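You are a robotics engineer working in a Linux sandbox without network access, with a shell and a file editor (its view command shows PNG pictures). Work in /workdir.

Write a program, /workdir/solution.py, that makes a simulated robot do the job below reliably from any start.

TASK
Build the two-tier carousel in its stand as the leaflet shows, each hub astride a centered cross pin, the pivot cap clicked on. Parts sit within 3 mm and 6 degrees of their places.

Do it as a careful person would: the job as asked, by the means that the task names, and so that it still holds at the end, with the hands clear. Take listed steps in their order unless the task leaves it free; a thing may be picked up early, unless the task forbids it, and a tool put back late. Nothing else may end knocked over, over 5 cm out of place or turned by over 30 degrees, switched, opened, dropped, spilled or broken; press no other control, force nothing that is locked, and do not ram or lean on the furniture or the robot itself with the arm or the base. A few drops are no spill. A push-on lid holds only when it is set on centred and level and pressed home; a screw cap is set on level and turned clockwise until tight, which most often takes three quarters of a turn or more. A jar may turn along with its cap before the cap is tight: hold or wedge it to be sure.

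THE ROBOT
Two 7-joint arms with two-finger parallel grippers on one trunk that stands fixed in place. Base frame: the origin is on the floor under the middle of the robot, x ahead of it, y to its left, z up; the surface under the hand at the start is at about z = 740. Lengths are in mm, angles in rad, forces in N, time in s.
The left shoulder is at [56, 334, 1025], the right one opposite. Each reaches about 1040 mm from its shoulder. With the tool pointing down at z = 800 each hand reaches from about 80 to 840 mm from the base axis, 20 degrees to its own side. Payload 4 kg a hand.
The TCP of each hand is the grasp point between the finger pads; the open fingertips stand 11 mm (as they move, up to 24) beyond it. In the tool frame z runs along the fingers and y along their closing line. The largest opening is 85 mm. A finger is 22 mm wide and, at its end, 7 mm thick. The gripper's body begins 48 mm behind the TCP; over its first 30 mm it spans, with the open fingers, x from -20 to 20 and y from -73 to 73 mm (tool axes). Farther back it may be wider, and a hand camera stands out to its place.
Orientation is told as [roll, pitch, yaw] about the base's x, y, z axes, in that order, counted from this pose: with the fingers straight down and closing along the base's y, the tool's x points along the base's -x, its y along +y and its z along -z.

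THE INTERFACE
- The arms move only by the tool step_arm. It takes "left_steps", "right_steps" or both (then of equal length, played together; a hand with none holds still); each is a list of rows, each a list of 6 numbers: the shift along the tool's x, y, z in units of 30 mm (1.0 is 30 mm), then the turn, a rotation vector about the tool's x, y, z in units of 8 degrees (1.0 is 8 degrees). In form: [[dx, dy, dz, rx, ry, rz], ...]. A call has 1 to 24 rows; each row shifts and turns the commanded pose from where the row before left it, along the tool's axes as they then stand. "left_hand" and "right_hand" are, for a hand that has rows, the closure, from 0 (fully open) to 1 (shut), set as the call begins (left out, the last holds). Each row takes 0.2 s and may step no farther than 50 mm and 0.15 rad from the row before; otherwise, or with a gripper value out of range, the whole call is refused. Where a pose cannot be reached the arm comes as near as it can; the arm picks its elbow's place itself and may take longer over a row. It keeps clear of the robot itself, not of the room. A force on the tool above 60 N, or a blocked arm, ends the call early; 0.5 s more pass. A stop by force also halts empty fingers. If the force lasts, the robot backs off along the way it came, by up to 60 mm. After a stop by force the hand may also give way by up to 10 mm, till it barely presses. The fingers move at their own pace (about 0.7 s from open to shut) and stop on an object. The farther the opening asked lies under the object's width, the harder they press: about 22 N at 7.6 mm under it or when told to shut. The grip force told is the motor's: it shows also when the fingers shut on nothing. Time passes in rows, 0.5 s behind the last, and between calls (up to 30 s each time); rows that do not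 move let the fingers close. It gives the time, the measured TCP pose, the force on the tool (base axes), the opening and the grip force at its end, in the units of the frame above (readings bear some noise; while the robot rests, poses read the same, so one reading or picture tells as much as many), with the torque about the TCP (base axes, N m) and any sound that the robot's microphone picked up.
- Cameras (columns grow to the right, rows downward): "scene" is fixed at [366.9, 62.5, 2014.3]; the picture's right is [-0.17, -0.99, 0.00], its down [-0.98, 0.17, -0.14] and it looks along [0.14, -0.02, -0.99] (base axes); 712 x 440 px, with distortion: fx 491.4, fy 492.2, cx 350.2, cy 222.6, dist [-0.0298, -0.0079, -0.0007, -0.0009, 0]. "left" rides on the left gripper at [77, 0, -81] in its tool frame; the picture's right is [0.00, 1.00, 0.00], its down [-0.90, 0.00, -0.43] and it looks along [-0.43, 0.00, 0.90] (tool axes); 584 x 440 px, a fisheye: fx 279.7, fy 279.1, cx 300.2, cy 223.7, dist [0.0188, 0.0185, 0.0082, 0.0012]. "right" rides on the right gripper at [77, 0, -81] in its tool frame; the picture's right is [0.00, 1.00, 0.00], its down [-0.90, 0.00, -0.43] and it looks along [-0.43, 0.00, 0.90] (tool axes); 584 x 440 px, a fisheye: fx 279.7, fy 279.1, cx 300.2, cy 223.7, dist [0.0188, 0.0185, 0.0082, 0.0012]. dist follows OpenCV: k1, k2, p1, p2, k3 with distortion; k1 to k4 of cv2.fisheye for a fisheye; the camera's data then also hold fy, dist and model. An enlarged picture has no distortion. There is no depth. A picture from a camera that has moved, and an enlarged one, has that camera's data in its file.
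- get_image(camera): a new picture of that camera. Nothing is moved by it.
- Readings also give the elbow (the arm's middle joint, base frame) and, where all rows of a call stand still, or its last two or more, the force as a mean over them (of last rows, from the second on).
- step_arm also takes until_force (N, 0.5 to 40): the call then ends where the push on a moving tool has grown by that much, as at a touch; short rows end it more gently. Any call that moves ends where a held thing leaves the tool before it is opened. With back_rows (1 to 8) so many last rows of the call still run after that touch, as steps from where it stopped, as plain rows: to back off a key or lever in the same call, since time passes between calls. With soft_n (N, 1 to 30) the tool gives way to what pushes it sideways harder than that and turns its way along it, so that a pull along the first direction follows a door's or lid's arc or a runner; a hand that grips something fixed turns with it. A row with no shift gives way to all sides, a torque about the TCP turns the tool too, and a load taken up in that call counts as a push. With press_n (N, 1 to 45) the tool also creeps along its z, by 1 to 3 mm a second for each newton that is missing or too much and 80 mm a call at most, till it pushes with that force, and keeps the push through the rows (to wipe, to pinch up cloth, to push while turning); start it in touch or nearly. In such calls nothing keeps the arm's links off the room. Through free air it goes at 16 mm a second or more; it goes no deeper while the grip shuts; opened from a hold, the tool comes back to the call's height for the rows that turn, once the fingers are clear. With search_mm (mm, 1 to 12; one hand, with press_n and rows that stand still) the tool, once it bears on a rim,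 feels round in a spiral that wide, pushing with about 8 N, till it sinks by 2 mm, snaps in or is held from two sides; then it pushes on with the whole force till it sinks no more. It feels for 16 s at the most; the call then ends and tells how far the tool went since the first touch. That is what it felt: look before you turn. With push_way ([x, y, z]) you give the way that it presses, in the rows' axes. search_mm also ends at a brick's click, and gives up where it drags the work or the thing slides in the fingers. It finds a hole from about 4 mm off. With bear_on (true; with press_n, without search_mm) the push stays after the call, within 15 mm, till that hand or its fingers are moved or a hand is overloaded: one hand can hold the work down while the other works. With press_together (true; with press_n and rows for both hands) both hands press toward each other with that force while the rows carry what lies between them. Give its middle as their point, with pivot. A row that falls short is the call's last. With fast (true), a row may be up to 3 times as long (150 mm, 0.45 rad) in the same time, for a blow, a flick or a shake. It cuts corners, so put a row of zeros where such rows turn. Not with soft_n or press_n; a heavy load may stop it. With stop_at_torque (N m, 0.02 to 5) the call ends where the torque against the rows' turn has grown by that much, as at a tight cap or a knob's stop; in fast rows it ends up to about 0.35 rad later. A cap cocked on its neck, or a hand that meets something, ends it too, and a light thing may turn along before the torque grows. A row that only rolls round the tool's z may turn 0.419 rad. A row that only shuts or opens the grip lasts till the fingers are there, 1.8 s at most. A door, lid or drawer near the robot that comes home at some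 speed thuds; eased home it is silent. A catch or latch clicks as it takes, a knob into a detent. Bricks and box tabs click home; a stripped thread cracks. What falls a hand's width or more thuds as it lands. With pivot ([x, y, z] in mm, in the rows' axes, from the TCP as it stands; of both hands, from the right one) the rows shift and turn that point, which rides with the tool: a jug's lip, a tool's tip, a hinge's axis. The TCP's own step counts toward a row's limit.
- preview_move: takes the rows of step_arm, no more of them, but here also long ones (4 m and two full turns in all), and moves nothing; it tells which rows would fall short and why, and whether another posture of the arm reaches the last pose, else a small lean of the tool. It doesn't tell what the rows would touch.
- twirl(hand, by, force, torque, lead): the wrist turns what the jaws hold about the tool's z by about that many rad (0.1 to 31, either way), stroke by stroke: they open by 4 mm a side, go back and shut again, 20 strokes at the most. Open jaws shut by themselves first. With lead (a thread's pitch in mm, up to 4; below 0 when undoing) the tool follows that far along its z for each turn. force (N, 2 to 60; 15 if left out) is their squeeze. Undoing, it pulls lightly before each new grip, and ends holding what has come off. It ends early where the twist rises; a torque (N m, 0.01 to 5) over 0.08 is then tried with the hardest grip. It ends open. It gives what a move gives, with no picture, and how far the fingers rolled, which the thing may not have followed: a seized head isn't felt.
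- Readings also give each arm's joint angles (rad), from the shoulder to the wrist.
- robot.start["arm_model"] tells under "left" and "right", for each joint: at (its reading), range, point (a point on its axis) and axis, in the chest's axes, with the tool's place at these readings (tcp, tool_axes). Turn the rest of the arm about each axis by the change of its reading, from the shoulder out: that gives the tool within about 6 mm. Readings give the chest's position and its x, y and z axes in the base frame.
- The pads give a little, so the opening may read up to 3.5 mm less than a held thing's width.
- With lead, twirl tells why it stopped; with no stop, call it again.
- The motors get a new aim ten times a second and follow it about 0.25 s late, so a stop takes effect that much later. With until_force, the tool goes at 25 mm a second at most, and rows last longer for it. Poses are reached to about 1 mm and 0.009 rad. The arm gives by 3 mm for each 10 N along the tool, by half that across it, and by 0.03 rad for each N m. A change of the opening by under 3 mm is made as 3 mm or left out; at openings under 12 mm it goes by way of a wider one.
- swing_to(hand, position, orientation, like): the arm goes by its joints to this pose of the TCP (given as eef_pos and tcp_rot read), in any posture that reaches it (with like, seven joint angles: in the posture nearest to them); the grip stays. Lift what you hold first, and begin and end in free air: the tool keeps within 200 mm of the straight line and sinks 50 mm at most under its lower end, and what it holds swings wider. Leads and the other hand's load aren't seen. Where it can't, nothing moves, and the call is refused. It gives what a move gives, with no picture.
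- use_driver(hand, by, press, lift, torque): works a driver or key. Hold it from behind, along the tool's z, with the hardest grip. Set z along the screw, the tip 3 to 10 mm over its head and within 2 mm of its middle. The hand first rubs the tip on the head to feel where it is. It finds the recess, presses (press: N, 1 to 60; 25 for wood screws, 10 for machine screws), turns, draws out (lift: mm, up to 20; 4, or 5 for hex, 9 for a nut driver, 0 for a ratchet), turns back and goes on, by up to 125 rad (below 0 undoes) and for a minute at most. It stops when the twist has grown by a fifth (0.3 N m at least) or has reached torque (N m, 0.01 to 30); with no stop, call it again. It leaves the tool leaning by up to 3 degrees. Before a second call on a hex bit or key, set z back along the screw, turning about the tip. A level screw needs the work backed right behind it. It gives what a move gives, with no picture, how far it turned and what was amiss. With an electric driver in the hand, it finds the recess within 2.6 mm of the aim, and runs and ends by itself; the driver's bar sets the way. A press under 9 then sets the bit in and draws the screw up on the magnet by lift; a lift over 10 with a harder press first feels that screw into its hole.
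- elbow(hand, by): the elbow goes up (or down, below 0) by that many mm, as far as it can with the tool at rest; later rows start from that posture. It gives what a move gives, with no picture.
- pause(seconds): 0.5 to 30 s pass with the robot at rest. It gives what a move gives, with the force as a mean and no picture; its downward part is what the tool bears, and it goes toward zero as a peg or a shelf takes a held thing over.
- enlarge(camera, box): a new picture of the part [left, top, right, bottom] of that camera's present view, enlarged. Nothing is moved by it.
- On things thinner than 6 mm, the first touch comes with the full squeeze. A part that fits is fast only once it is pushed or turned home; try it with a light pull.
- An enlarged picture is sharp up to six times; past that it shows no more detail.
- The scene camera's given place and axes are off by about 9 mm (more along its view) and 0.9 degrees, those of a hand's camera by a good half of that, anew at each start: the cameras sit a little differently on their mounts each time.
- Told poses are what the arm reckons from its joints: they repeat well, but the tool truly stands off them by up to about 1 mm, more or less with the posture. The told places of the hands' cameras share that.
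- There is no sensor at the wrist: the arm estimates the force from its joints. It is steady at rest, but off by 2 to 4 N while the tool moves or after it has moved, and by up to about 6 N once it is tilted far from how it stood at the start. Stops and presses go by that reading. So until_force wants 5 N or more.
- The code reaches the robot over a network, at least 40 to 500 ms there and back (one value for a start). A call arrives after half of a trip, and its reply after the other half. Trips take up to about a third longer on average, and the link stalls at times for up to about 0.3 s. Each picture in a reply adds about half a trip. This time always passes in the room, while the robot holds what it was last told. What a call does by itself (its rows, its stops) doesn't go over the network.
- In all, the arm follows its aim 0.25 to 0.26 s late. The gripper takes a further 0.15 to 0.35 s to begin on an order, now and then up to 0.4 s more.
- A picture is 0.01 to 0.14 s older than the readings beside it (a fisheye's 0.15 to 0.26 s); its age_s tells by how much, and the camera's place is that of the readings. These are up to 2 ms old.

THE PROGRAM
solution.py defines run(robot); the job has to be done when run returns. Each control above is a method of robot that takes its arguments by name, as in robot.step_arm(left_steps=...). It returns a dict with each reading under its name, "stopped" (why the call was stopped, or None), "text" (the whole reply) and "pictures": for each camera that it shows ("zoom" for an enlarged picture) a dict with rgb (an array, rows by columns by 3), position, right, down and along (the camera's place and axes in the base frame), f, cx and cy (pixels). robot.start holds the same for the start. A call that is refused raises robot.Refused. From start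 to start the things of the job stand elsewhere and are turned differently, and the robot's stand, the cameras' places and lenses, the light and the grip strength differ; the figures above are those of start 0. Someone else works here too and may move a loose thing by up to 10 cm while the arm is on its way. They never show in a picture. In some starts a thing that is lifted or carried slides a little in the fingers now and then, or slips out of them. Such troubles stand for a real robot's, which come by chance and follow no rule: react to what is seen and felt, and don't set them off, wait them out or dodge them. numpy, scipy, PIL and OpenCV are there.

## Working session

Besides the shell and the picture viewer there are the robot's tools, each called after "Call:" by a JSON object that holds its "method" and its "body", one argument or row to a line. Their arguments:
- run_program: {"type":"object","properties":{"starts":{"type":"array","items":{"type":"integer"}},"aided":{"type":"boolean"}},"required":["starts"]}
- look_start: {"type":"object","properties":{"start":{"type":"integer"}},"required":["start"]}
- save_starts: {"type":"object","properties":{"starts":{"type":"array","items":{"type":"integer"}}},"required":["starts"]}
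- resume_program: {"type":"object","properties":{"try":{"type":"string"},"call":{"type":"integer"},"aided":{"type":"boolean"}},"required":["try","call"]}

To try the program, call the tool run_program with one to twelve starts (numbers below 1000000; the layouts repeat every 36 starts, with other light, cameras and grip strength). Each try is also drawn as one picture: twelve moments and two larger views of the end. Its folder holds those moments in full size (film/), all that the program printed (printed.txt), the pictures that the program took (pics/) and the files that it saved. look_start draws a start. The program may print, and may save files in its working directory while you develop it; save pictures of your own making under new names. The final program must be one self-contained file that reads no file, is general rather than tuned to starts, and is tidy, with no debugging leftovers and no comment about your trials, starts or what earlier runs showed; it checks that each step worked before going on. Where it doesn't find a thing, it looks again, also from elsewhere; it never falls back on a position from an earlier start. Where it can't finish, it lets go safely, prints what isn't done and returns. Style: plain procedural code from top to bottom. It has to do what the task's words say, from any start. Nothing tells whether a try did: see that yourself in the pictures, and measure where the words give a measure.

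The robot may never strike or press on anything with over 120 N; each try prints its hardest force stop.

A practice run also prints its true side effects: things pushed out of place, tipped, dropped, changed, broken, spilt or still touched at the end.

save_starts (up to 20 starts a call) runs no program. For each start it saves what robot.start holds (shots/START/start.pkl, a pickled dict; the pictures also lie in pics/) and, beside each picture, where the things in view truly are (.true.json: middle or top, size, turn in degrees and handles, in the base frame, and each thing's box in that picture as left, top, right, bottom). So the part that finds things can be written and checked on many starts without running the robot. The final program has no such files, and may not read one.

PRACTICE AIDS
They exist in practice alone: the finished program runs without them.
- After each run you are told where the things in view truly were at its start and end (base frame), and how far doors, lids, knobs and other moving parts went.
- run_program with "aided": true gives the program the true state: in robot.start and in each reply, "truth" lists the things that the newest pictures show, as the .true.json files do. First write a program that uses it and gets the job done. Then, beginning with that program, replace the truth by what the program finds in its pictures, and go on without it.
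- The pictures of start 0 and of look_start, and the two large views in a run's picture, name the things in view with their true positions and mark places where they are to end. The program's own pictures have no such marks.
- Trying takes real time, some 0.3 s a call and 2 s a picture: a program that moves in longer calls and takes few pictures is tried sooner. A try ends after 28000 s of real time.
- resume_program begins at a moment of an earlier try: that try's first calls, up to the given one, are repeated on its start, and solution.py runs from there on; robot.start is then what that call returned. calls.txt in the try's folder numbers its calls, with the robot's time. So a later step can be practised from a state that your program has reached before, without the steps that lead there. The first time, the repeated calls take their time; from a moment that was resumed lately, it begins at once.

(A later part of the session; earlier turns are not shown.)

Call:
{"method": "run_program", "body": {
  "starts": [37,40,44,50,51,52,53,54,55]
}}

```text
start 37: the program ran to its end; ended at 1731 s after 1271 calls; force stops 0; side effects: none; picture: runs/027_start37/film.png
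truly, at the start (base frame, mm): carousel stand middle [489.0, -49.0, 768.0], turned 60.0 degrees; carousel pole middle [777.0, -365.0, 781.0], turned 0.0 degrees; cross pin middle [669.0, -543.0, 775.0], turned -90.0 degrees; tray hub middle [692.0, -248.0, 778.0], turned -90.0 degrees; carousel tray middle [420.0, 308.0, 753.0], turned -146.0 degrees; tray partition middle [714.0, 335.0, 771.0], turned 1.0 degrees; tray partition middle [715.0, 299.0, 771.0], turned 1.0 degrees; tray partition middle [716.0, 263.0, 771.0], turned 1.0 degrees; tray partition middle [716.0, 227.0, 771.0], turned 1.0 degrees; retaining collar middle [693.0, -395.0, 769.0], turned -90.0 degrees; cross pin middle [709.0, -543.0, 775.0], turned -90.0 degrees; tray hub middle [692.0, -321.0, 778.0], turned -90.0 degrees; carousel tray middle [430.0, -444.0, 753.0], turned 125.0 degrees; tray partition middle [717.0, 191.0, 771.0], turned 1.0 degrees; tray partition middle [718.0, 155.0, 771.0], turned 1.0 degrees; tray partition middle [719.0, 119.0, 771.0], turned 1.0 degrees
truly, at the end (base frame, mm): carousel stand middle [484.0, -45.0, 768.0], turned 60.0 degrees; carousel pole middle [484.0, -45.0, 913.0], turned 150.0 degrees; cross pin middle [483.0, -45.0, 835.0], turned -30.0 degrees; tray hub middle [484.0, -46.0, 849.0], turned 150.0 degrees; carousel tray middle [484.0, -46.0, 860.0], turned -120.0 degrees; tray partition middle [524.0, 24.0, 877.0], turned 60.0 degrees; tray partition middle [445.0, -115.0, 876.0], turned 60.0 degrees; tray partition middle [415.0, -7.0, 876.0], turned -29.0 degrees; tray partition middle [553.0, -85.0, 876.0], turned -30.0 degrees; retaining collar middle [484.0, -46.0, 910.0], turned -47.0 degrees; cross pin middle [485.0, -46.0,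 975.0], turned -30.0 degrees; tray hub middle [484.0, -45.0, 989.0], turned -120.0 degrees; carousel tray middle [485.0, -45.0, 1000.0], turned -120.0 degrees; tray partition middle [417.0, -4.0, 1016.0], turned -30.0 degrees; tray partition middle [553.0, -84.0, 1016.0], turned -30.0 degrees; tray partition middle [445.0, -112.0, 1017.0], turned -120.0 degrees
The carousel is built.

start 40: the program ran to its end; ended at 1513 s after 1257 calls; force stops 0; side effects: none; picture: runs/027_start40/film.png
truly, at the start (base frame, mm): carousel stand middle [505.0, -86.0, 768.0], turned 102.0 degrees; carousel pole middle [827.0, -340.0, 781.0], turned 3.0 degrees; cross pin middle [726.0, -523.0, 775.0], turned -87.0 degrees; tray hub middle [737.0, -227.0, 778.0], turned -87.0 degrees; carousel tray middle [495.0, 320.0, 753.0], turned -174.0 degrees; tray partition middle [765.0, 386.0, 771.0], turned 0.0 degrees; tray partition middle [765.0, 350.0, 771.0], turned 0.0 degrees; tray partition middle [765.0, 314.0, 771.0], turned 0.0 degrees; tray partition middle [765.0, 278.0, 771.0], turned 0.0 degrees; retaining collar middle [744.0, -374.0, 769.0], turned -87.0 degrees; cross pin middle [766.0, -521.0, 775.0], turned -87.0 degrees; tray hub middle [740.0, -300.0, 778.0], turned -87.0 degrees; carousel tray middle [493.0, -420.0, 753.0], turned 160.0 degrees; tray partition middle [765.0, 242.0, 771.0], turned 0.0 degrees; tray partition middle [765.0, 206.0, 771.0], turned 0.0 degrees; tray partition middle [765.0, 170.0, 771.0], turned 0.0 degrees
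truly, at the end (base frame, mm): carousel stand middle [505.0, -86.0, 768.0], turned 102.0 degrees; carousel pole middle [505.0, -86.0, 913.0], turned 12.0 degrees; cross pin middle [506.0, -86.0, 835.0], turned 11.0 degrees; tray hub middle [505.0, -86.0, 849.0], turned -78.0 degrees; carousel tray middle [505.0, -85.0, 860.0], turned -168.0 degrees; tray partition middle [428.0, -101.0, 876.0], turned 12.0 degrees; tray partition middle [582.0, -69.0, 876.0], turned 12.0 degrees; tray partition middle [521.0, -163.0, 877.0], turned -78.0 degrees; tray partition middle [489.0, -8.0, 876.0], turned -79.0 degrees; retaining collar middle [505.0, -86.0, 910.0], turned -40.0 degrees; cross pin middle [503.0, -87.0, 975.0], turned 12.0 degrees; tray hub middle [505.0, -86.0, 989.0], turned -79.0 degrees; carousel tray middle [505.0, -85.0, 1000.0], turned -169.0 degrees; tray partition middle [490.0, -7.0, 1015.0], turned -79.0 degrees; tray partition middle [521.0, -163.0, 1018.0], turned -79.0 degrees; tray partition middle [428.0, -100.0, 1016.0], turned 11.0 degrees
Stopped: a cap is not to be found. Not done: cap, the cap's click.

start 44: the program ran to its end; ended at 1787 s after 1146 calls; force stops 0; side effects: none; picture: runs/027_start44/film.png
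truly, at the start (base frame, mm): carousel stand middle [333.0, -160.0, 768.0], turned 5.0 degrees; carousel pole middle [657.0, -441.0, 781.0], turned -2.0 degrees; cross pin middle [541.0, -615.0, 775.0], turned -92.0 degrees; tray hub middle [576.0, -321.0, 778.0], turned -92.0 degrees; carousel tray middle [342.0, 200.0, 753.0], turned -170.0 degrees; tray partition middle [621.0, 286.0, 771.0], turned -2.0 degrees; tray partition middle [620.0, 250.0, 771.0], turned -2.0 degrees; tray partition middle [619.0, 214.0, 771.0], turned -2.0 degrees; tray partition middle [617.0, 178.0, 771.0], turned -2.0 degrees; retaining collar middle [571.0, -468.0, 769.0], turned -92.0 degrees; cross pin middle [581.0, -616.0, 775.0], turned -92.0 degrees; tray hub middle [573.0, -394.0, 778.0], turned -92.0 degrees; carousel tray middle [354.0, -420.0, 753.0], turned 87.0 degrees; tray partition middle [616.0, 142.0, 771.0], turned -2.0 degrees; tray partition middle [615.0, 106.0, 771.0], turned -2.0 degrees; tray partition middle [614.0, 70.0, 771.0], turned -2.0 degrees
truly, at the end (base frame, mm): carousel stand middle [333.0, -160.0, 768.0], turned 5.0 degrees; carousel pole middle [334.0, -160.0, 913.0], turned -85.0 degrees; cross pin middle [333.0, -160.0, 835.0], turned -85.0 degrees; tray hub middle [334.0, -160.0, 849.0], turned 5.0 degrees; carousel tray middle [334.0, -160.0, 860.0], turned 5.0 degrees; tray partition middle [341.0, -240.0, 876.0], turned 95.0 degrees; tray partition middle [328.0, -82.0, 876.0], turned 95.0 degrees; tray partition middle [413.0, -154.0, 875.0], turned 5.0 degrees; tray partition middle [256.0, -167.0, 878.0], turned -175.0 degrees; retaining collar middle [334.0, -160.0, 910.0], turned -26.0 degrees; cross pin middle [334.0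, -158.0, 975.0], turned -86.0 degrees; tray hub middle [334.0, -160.0, 989.0], turned 4.0 degrees; carousel tray middle [334.0, -159.0, 1000.0], turned 94.0 degrees; tray partition middle [255.0, -164.0, 1017.0], turned 4.0 degrees; tray partition middle [413.0, -154.0, 1016.0], turned 4.0 degrees; tray partition middle [339.0, -238.0, 1016.0], turned -86.0 degrees
The carousel is built.

start 50: the program ran to its end; ended at 1466 s after 1248 calls; force stops 0; side effects: none; picture: runs/027_start50/film.png
truly, at the start (base frame, mm): carousel stand middle [456.0, 81.0, 768.0], turned 6.0 degrees; carousel pole middle [776.0, -173.0, 781.0], turned 2.0 degrees; cross pin middle [672.0, -354.0, 775.0], turned -88.0 degrees; tray hub middle [686.0, -58.0, 778.0], turned -88.0 degrees; carousel tray middle [428.0, 427.0, 753.0], turned 136.0 degrees; tray partition middle [715.0, 486.0, 771.0], turned 0.0 degrees; tray partition middle [715.0, 450.0, 771.0], turned 0.0 degrees; tray partition middle [715.0, 414.0, 771.0], turned 0.0 degrees; tray partition middle [715.0, 378.0, 771.0], turned 0.0 degrees; retaining collar middle [692.0, -205.0, 769.0], turned -88.0 degrees; cross pin middle [712.0, -352.0, 775.0], turned -88.0 degrees; tray hub middle [689.0, -131.0, 778.0], turned -88.0 degrees; carousel tray middle [403.0, -275.0, 753.0], turned -32.0 degrees; tray partition middle [715.0, 342.0, 771.0], turned 0.0 degrees; tray partition middle [715.0, 306.0, 771.0], turned 0.0 degrees; tray partition middle [715.0, 270.0, 771.0], turned 0.0 degrees
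truly, at the end (base frame, mm): carousel stand middle [456.0, 81.0, 768.0], turned 6.0 degrees; carousel pole middle [457.0, 81.0, 913.0], turned -174.0 degrees; cross pin middle [457.0, 81.0, 835.0], turned -175.0 degrees; tray hub middle [456.0, 81.0, 849.0], turned -84.0 degrees; carousel tray middle [456.0, 80.0, 860.0], turned -84.0 degrees; tray partition middle [464.0, 1.0, 875.0], turned 96.0 degrees; tray partition middle [449.0, 158.0, 878.0], turned -84.0 degrees; tray partition middle [536.0, 87.0, 876.0], turned 6.0 degrees; tray partition middle [377.0, 72.0, 876.0], turned 6.0 degrees; retaining collar middle [457.0, 81.0, 910.0], turned -49.0 degrees; cross pin middle [455.0, 81.0, 975.0], turned 6.0 degrees; tray hub middle [457.0, 81.0, 989.0], turned -84.0 degrees; carousel tray middle [457.0, 82.0, 1000.0], turned 96.0 degrees; tray partition middle [377.0, 74.0, 1016.0], turned 6.0 degrees; tray partition middle [536.0, 90.0, 1016.0], turned 6.0 degrees; tray partition middle [465.0, 3.0, 1017.0], turned -84.0 degrees
Stopped: a cap is not to be found. Not done: cap, the cap's click.

start 51: the program ran to its end; ended at 1465 s after 1084 calls; force stops 0; side effects: none; picture: runs/027_start51/film.png
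truly, at the start (base frame, mm): carousel stand middle [399.0, 4.0, 768.0], turned 38.0 degrees; carousel pole middle [728.0, -212.0, 781.0], turned 4.0 degrees; cross pin middle [631.0, -396.0, 775.0], turned -86.0 degrees; tray hub middle [635.0, -100.0, 778.0], turned -86.0 degrees; carousel tray middle [398.0, 340.0, 753.0], turned -84.0 degrees; tray partition middle [642.0, 433.0, 771.0], turned 4.0 degrees; tray partition middle [645.0, 397.0, 771.0], turned 4.0 degrees; tray partition middle [647.0, 361.0, 771.0], turned 4.0 degrees; tray partition middle [649.0, 325.0, 771.0], turned 4.0 degrees; retaining collar middle [645.0, -247.0, 769.0], turned -86.0 degrees; cross pin middle [670.0, -394.0, 775.0], turned -86.0 degrees; tray hub middle [640.0, -173.0, 778.0], turned -86.0 degrees; carousel tray middle [402.0, -356.0, 753.0], turned -173.0 degrees; tray partition middle [652.0, 289.0, 771.0], turned 4.0 degrees; tray partition middle [654.0, 253.0, 771.0], turned 4.0 degrees; tray partition middle [656.0, 217.0, 771.0], turned 4.0 degrees
truly, at the end (base frame, mm): carousel stand middle [399.0, 4.0, 768.0], turned 38.0 degrees; carousel pole middle [399.0, 4.0, 913.0], turned 128.0 degrees; cross pin middle [399.0, 3.0, 835.0], turned -52.0 degrees; tray hub middle [399.0, 3.0, 849.0], turned 37.0 degrees; carousel tray middle [399.0, 3.0, 860.0], turned 127.0 degrees; tray partition middle [447.0, -59.0, 876.0], turned -53.0 degrees; tray partition middle [351.0, 66.0, 876.0], turned 127.0 degrees; tray partition middle [462.0, 52.0, 877.0], turned 37.0 degrees; tray partition middle [336.0, -46.0, 876.0], turned -143.0 degrees; retaining collar middle [399.0, 3.0, 910.0], turned -56.0 degrees; cross pin middle [399.0, 4.0, 975.0], turned -53.0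 degrees; tray hub middle [398.0, 4.0, 989.0], turned 37.0 degrees; carousel tray middle [398.0, 4.0, 1000.0], turned -143.0 degrees; tray partition middle [350.0, 68.0, 1016.0], turned -53.0 degrees; tray partition middle [445.0, -60.0, 1016.0], turned -53.0 degrees; tray partition middle [334.0, -44.0, 1015.0], turned 37.0 degrees
The carousel is built.

start 52: the program ran to its end; ended at 1826 s after 1120 calls; force stops 0; side effects: none; picture: runs/027_start52/film.png
truly, at the start (base frame, mm): carousel stand middle [444.0, 59.0, 768.0], turned 177.0 degrees; carousel pole middle [831.0, -222.0, 781.0], turned -4.0 degrees; cross pin middle [708.0, -391.0, 775.0], turned -94.0 degrees; tray hub middle [755.0, -99.0, 778.0], turned -94.0 degrees; carousel tray middle [528.0, 425.0, 753.0], turned -85.0 degrees; tray partition middle [769.0, 436.0, 771.0], turned 0.0 degrees; tray partition middle [769.0, 400.0, 771.0], turned 0.0 degrees; tray partition middle [770.0, 364.0, 771.0], turned 0.0 degrees; tray partition middle [770.0, 328.0, 771.0], turned 0.0 degrees; retaining collar middle [744.0, -245.0, 769.0], turned -94.0 degrees; cross pin middle [748.0, -394.0, 775.0], turned -94.0 degrees; tray hub middle [749.0, -172.0, 778.0], turned -94.0 degrees; carousel tray middle [493.0, -306.0, 753.0], turned -166.0 degrees; tray partition middle [770.0, 292.0, 771.0], turned 0.0 degrees; tray partition middle [770.0, 256.0, 771.0], turned 0.0 degrees; tray partition middle [770.0, 220.0, 771.0], turned 0.0 degrees
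truly, at the end (base frame, mm): carousel stand middle [445.0, 59.0, 768.0], turned 177.0 degrees; carousel pole middle [445.0, 59.0, 913.0], turned 177.0 degrees; cross pin middle [445.0, 59.0, 835.0], turned 176.0 degrees; tray hub middle [445.0, 59.0, 849.0], turned -94.0 degrees; carousel tray middle [445.0, 59.0, 860.0], turned 86.0 degrees; tray partition middle [525.0, 53.0, 876.0], turned 176.0 degrees; tray partition middle [366.0, 64.0, 876.0], turned -4.0 degrees; tray partition middle [451.0, 137.0, 878.0], turned -94.0 degrees; tray partition middle [440.0, -21.0, 875.0], turned 86.0 degrees; retaining collar middle [445.0, 59.0, 910.0], turned -50.0 degrees; cross pin middle [446.0, 60.0, 975.0], turned 176.0 degrees; tray hub middle [445.0, 60.0, 989.0], turned -94.0 degrees; carousel tray middle [445.0, 60.0, 1000.0], turned -94.0 degrees; tray partition middle [367.0, 66.0, 1016.0], turned -4.0 degrees; tray partition middle [524.0, 55.0, 1016.0], turned -4.0 degrees; tray partition middle [440.0, -18.0, 1017.0], turned -94.0 degrees
The carousel is built.

start 53: the program ran to its end; ended at 1983 s after 1394 calls; force stops 0; side effects: none; picture: runs/027_start53/film.png
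truly, at the start (base frame, mm): carousel stand middle [332.0, -29.0, 768.0], turned -1.0 degrees; carousel pole middle [723.0, -307.0, 781.0], turned -4.0 degrees; cross pin middle [602.0, -477.0, 775.0], turned -94.0 degrees; tray hub middle [645.0, -184.0, 778.0], turned -94.0 degrees; carousel tray middle [387.0, 334.0, 753.0], turned -63.0 degrees; tray partition middle [665.0, 336.0, 771.0], turned 0.0 degrees; tray partition middle [665.0, 300.0, 771.0], turned 0.0 degrees; tray partition middle [665.0, 264.0, 771.0], turned 0.0 degrees; tray partition middle [665.0, 228.0, 771.0], turned 0.0 degrees; retaining collar middle [636.0, -331.0, 769.0], turned -94.0 degrees; cross pin middle [642.0, -480.0, 775.0], turned -94.0 degrees; tray hub middle [641.0, -257.0, 778.0], turned -94.0 degrees; carousel tray middle [401.0, -427.0, 753.0], turned -174.0 degrees; tray partition middle [665.0, 192.0, 771.0], turned 0.0 degrees; tray partition middle [665.0, 156.0, 771.0], turned 0.0 degrees; tray partition middle [665.0, 120.0, 771.0], turned 0.0 degrees
truly, at the end (base frame, mm): carousel stand middle [332.0, -29.0, 768.0], turned -1.0 degrees; carousel pole middle [332.0, -29.0, 913.0], turned 179.0 degrees; cross pin middle [332.0, -29.0, 835.0], turned -3.0 degrees; tray hub middle [332.0, -29.0, 849.0], turned -93.0 degrees; carousel tray middle [333.0, -28.0, 860.0], turned 87.0 degrees; tray partition middle [329.0, -107.0, 877.0], turned -93.0 degrees; tray partition middle [337.0, 50.0, 876.0], turned 87.0 degrees; tray partition middle [412.0, -32.0, 876.0], turned -3.0 degrees; tray partition middle [254.0, -24.0, 876.0], turned 177.0 degrees; retaining collar middle [332.0, -29.0, 910.0], turned -42.0 degrees; cross pin middle [332.0, -29.0, 975.0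], turned 178.0 degrees; tray hub middle [332.0, -29.0, 989.0], turned -92.0 degrees; carousel tray middle [333.0, -29.0, 1000.0], turned 88.0 degrees; tray partition middle [335.0, 52.0, 1015.0], turned -92.0 degrees; tray partition middle [330.0, -108.0, 1018.0], turned -92.0 degrees; tray partition middle [254.0, -26.0, 1016.0], turned -2.0 degrees
Stopped: a cap is not to be found. Not done: cap, the cap's click.

start 54: the program ran to its end; ended at 1606 s after 1126 calls; force stops 0; side effects: none; picture: runs/027_start54/film.png
truly, at the start (base frame, mm): carousel stand middle [383.0, -147.0, 768.0], turned 180.0 degrees; carousel pole middle [770.0, -436.0, 781.0], turned 0.0 degrees; cross pin middle [659.0, -614.0, 775.0], turned -90.0 degrees; tray hub middle [685.0, -319.0, 778.0], turned -90.0 degrees; carousel tray middle [431.0, 172.0, 753.0], turned 159.0 degrees; tray partition middle [715.0, 286.0, 771.0], turned 0.0 degrees; tray partition middle [715.0, 250.0, 771.0], turned 0.0 degrees; tray partition middle [715.0, 214.0, 771.0], turned 0.0 degrees; tray partition middle [715.0, 178.0, 771.0], turned 0.0 degrees; retaining collar middle [685.0, -466.0, 769.0], turned -90.0 degrees; cross pin middle [699.0, -614.0, 775.0], turned -90.0 degrees; tray hub middle [685.0, -392.0, 778.0], turned -90.0 degrees; carousel tray middle [462.0, -453.0, 753.0], turned -83.0 degrees; tray partition middle [715.0, 142.0, 771.0], turned 0.0 degrees; tray partition middle [715.0, 106.0, 771.0], turned 0.0 degrees; tray partition middle [715.0, 70.0, 771.0], turned 0.0 degrees
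truly, at the end (base frame, mm): carousel stand middle [382.0, -147.0, 768.0], turned 180.0 degrees; carousel pole middle [383.0, -147.0, 913.0], turned -1.0 degrees; cross pin middle [382.0, -147.0, 835.0], turned 179.0 degrees; tray hub middle [383.0, -147.0, 849.0], turned 89.0 degrees; carousel tray middle [383.0, -147.0, 860.0], turned 179.0 degrees; tray partition middle [384.0, -68.0, 877.0], turned 89.0 degrees; tray partition middle [382.0, -226.0, 876.0], turned -90.0 degrees; tray partition middle [304.0, -146.0, 876.0], turned 179.0 degrees; tray partition middle [462.0, -148.0, 876.0], turned -1.0 degrees; retaining collar middle [383.0, -147.0, 910.0], turned -41.0 degrees; cross pin middle [383.0, -147.0, 975.0], turned -1.0 degrees; tray hub middle [383.0, -146.0, 989.0], turned 90.0 degrees; carousel tray middle [383.0, -146.0, 1000.0], turned -90.0 degrees; tray partition middle [304.0, -146.0, 1016.0], turned 0.0 degrees; tray partition middle [462.0, -146.0, 1016.0], turned 0.0 degrees; tray partition middle [383.0, -224.0, 1017.0], turned -90.0 degrees
The carousel is built.

start 55: the program ran to its end; ended at 1859 s after 1084 calls; force stops 0; side effects: none; picture: runs/027_start55/film.png
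truly, at the start (base frame, mm): carousel stand middle [366.0, 7.0, 768.0], turned -10.0 degrees; carousel pole middle [676.0, -178.0, 781.0], turned 3.0 degrees; cross pin middle [576.0, -361.0, 775.0], turned -87.0 degrees; tray hub middle [585.0, -66.0, 778.0], turned -87.0 degrees; carousel tray middle [345.0, 350.0, 753.0], turned -176.0 degrees; tray partition middle [615.0, 486.0, 771.0], turned 0.0 degrees; tray partition middle [615.0, 450.0, 771.0], turned 0.0 degrees; tray partition middle [615.0, 414.0, 771.0], turned 0.0 degrees; tray partition middle [615.0, 378.0, 771.0], turned 0.0 degrees; retaining collar middle [593.0, -212.0, 769.0], turned -87.0 degrees; cross pin middle [616.0, -359.0, 775.0], turned -87.0 degrees; tray hub middle [589.0, -138.0, 778.0], turned -87.0 degrees; carousel tray middle [361.0, -378.0, 753.0], turned 170.0 degrees; tray partition middle [615.0, 342.0, 771.0], turned 0.0 degrees; tray partition middle [615.0, 306.0, 771.0], turned 0.0 degrees; tray partition middle [615.0, 270.0, 771.0], turned 0.0 degrees
truly, at the end (base frame, mm): carousel stand middle [366.0, 7.0, 768.0], turned -10.0 degrees; carousel pole middle [366.0, 6.0, 913.0], turned 170.0 degrees; tray hub middle [366.0, 6.0, 849.0], turned -100.0 degrees; carousel tray middle [366.0, 6.0, 860.0], turned -100.0 degrees; tray partition middle [352.0, -73.0, 875.0], turned -100.0 degrees; tray partition middle [380.0, 84.0, 878.0], turned 80.0 degrees; tray partition middle [445.0, -9.0, 876.0], turned -10.0 degrees; tray partition middle [288.0, 19.0, 876.0], turned 169.0 degrees; retaining collar middle [366.0, 6.0, 910.0], turned -65.0 degrees; tray hub middle [366.0, 7.0, 989.0], turned -100.0 degrees; carousel tray middle [366.0, 7.0, 1000.0], turned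 -10.0 degrees; tray partition middle [352.0, -71.0, 1017.0], turned -100.0 degrees; tray partition middle [380.0, 85.0, 1016.0], turned -100.0 degrees; tray partition middle [445.0, -6.0, 1016.0], turned 170.0 degrees; tray partition middle [289.0, 21.0, 1016.0], turned -10.0 degrees; retaining collar middle [366.0, 7.0, 1050.0], turned -58.0 degrees
The carousel is built.
```

```bash
cd /workdir; ls runs | tail -30; for s in 40 50 53; do echo "== $s"; grep -a -n "TROUBLE\|SLIP\|REFOUND" runs/027_start$s/log.txt | head -30; done
```

```text
021_start10
021_start15
021_start4
021_start9
022_start15
023_start9
024_start15
025_start36
025_start38
025_start41
025_start43
025_start46
025_start48
026_start37
026_start39
026_start40
026_start42
026_start44
026_start45
026_start47
026_start49
027_start37
027_start40
027_start44
027_start50
027_start51
027_start52
027_start53
027_start54
027_start55
== 40
338:  #288 t409 SLIP in swing_to the tray 1 slipped out of the fingers [ 527.22  196.32 1020.17] rpy [ 0.09  3.5  70.49] stopped (left hand): the held thing left the tool; the commanded pose is now the measured one
339:TROUBLE in present the tray 1 slipped out of the fingers
347:REFOUND tray 1 [527.36 211.03 739.04] rpy [  0.02  -0.04 163.11]
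1365:  #1074 t1430 SLIP in swing_to the cap slipped out of the fingers [ 834.52 -411.83 1046.37] rpy [  1.71 -11.77  41.01] stopped (right hand): the held thing left the tool; the commanded pose is now the measured one
1366:TROUBLE in present the cap slipped out of the fingers
1414:TROUBLE in search a cap is not to be found
== 50
1303:TROUBLE in fetch the fingers met something at the cap
1327:  #1049 t1381 SLIP in swing_to the cap slipped out of the fingers [ 758.74 -239.3   916.85] rpy [-0.55 -0.61 72.25] stopped (right hand): the held thing left the tool; the commanded pose is now the measured one
1328:TROUBLE in present the cap slipped out of the fingers
1376:TROUBLE in search a cap is not to be found
== 53
456:  #391 t621 SLIP in step_arm the partition 1 slipped out of the fingers [666.43 335.85 848.3 ] rpy [-0.28  0.23  0.13] stopped in row 4 (left hand): the held thing left the tool; the commanded pose is now the measured one
457:TROUBLE in fetch the partition 1 slipped out of the fingers
864:TROUBLE in hover the collar 1 is not where it was
873:REFOUND collar 1 [ 697.79 -359.65  759.8 ] rpy [ 0.01 -0.03 80.22]
1516:  #1212 t1849 SLIP in swing_to the cap slipped out of the fingers [ 662.95 -290.69 1003.79] rpy [ -0.02   0.83 123.06] stopped (right hand): the held thing left the tool; the commanded pose is now the measured one
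1517:TROUBLE in present the cap slipped out of the fingers
1563:TROUBLE in search a cap is not to be found
```

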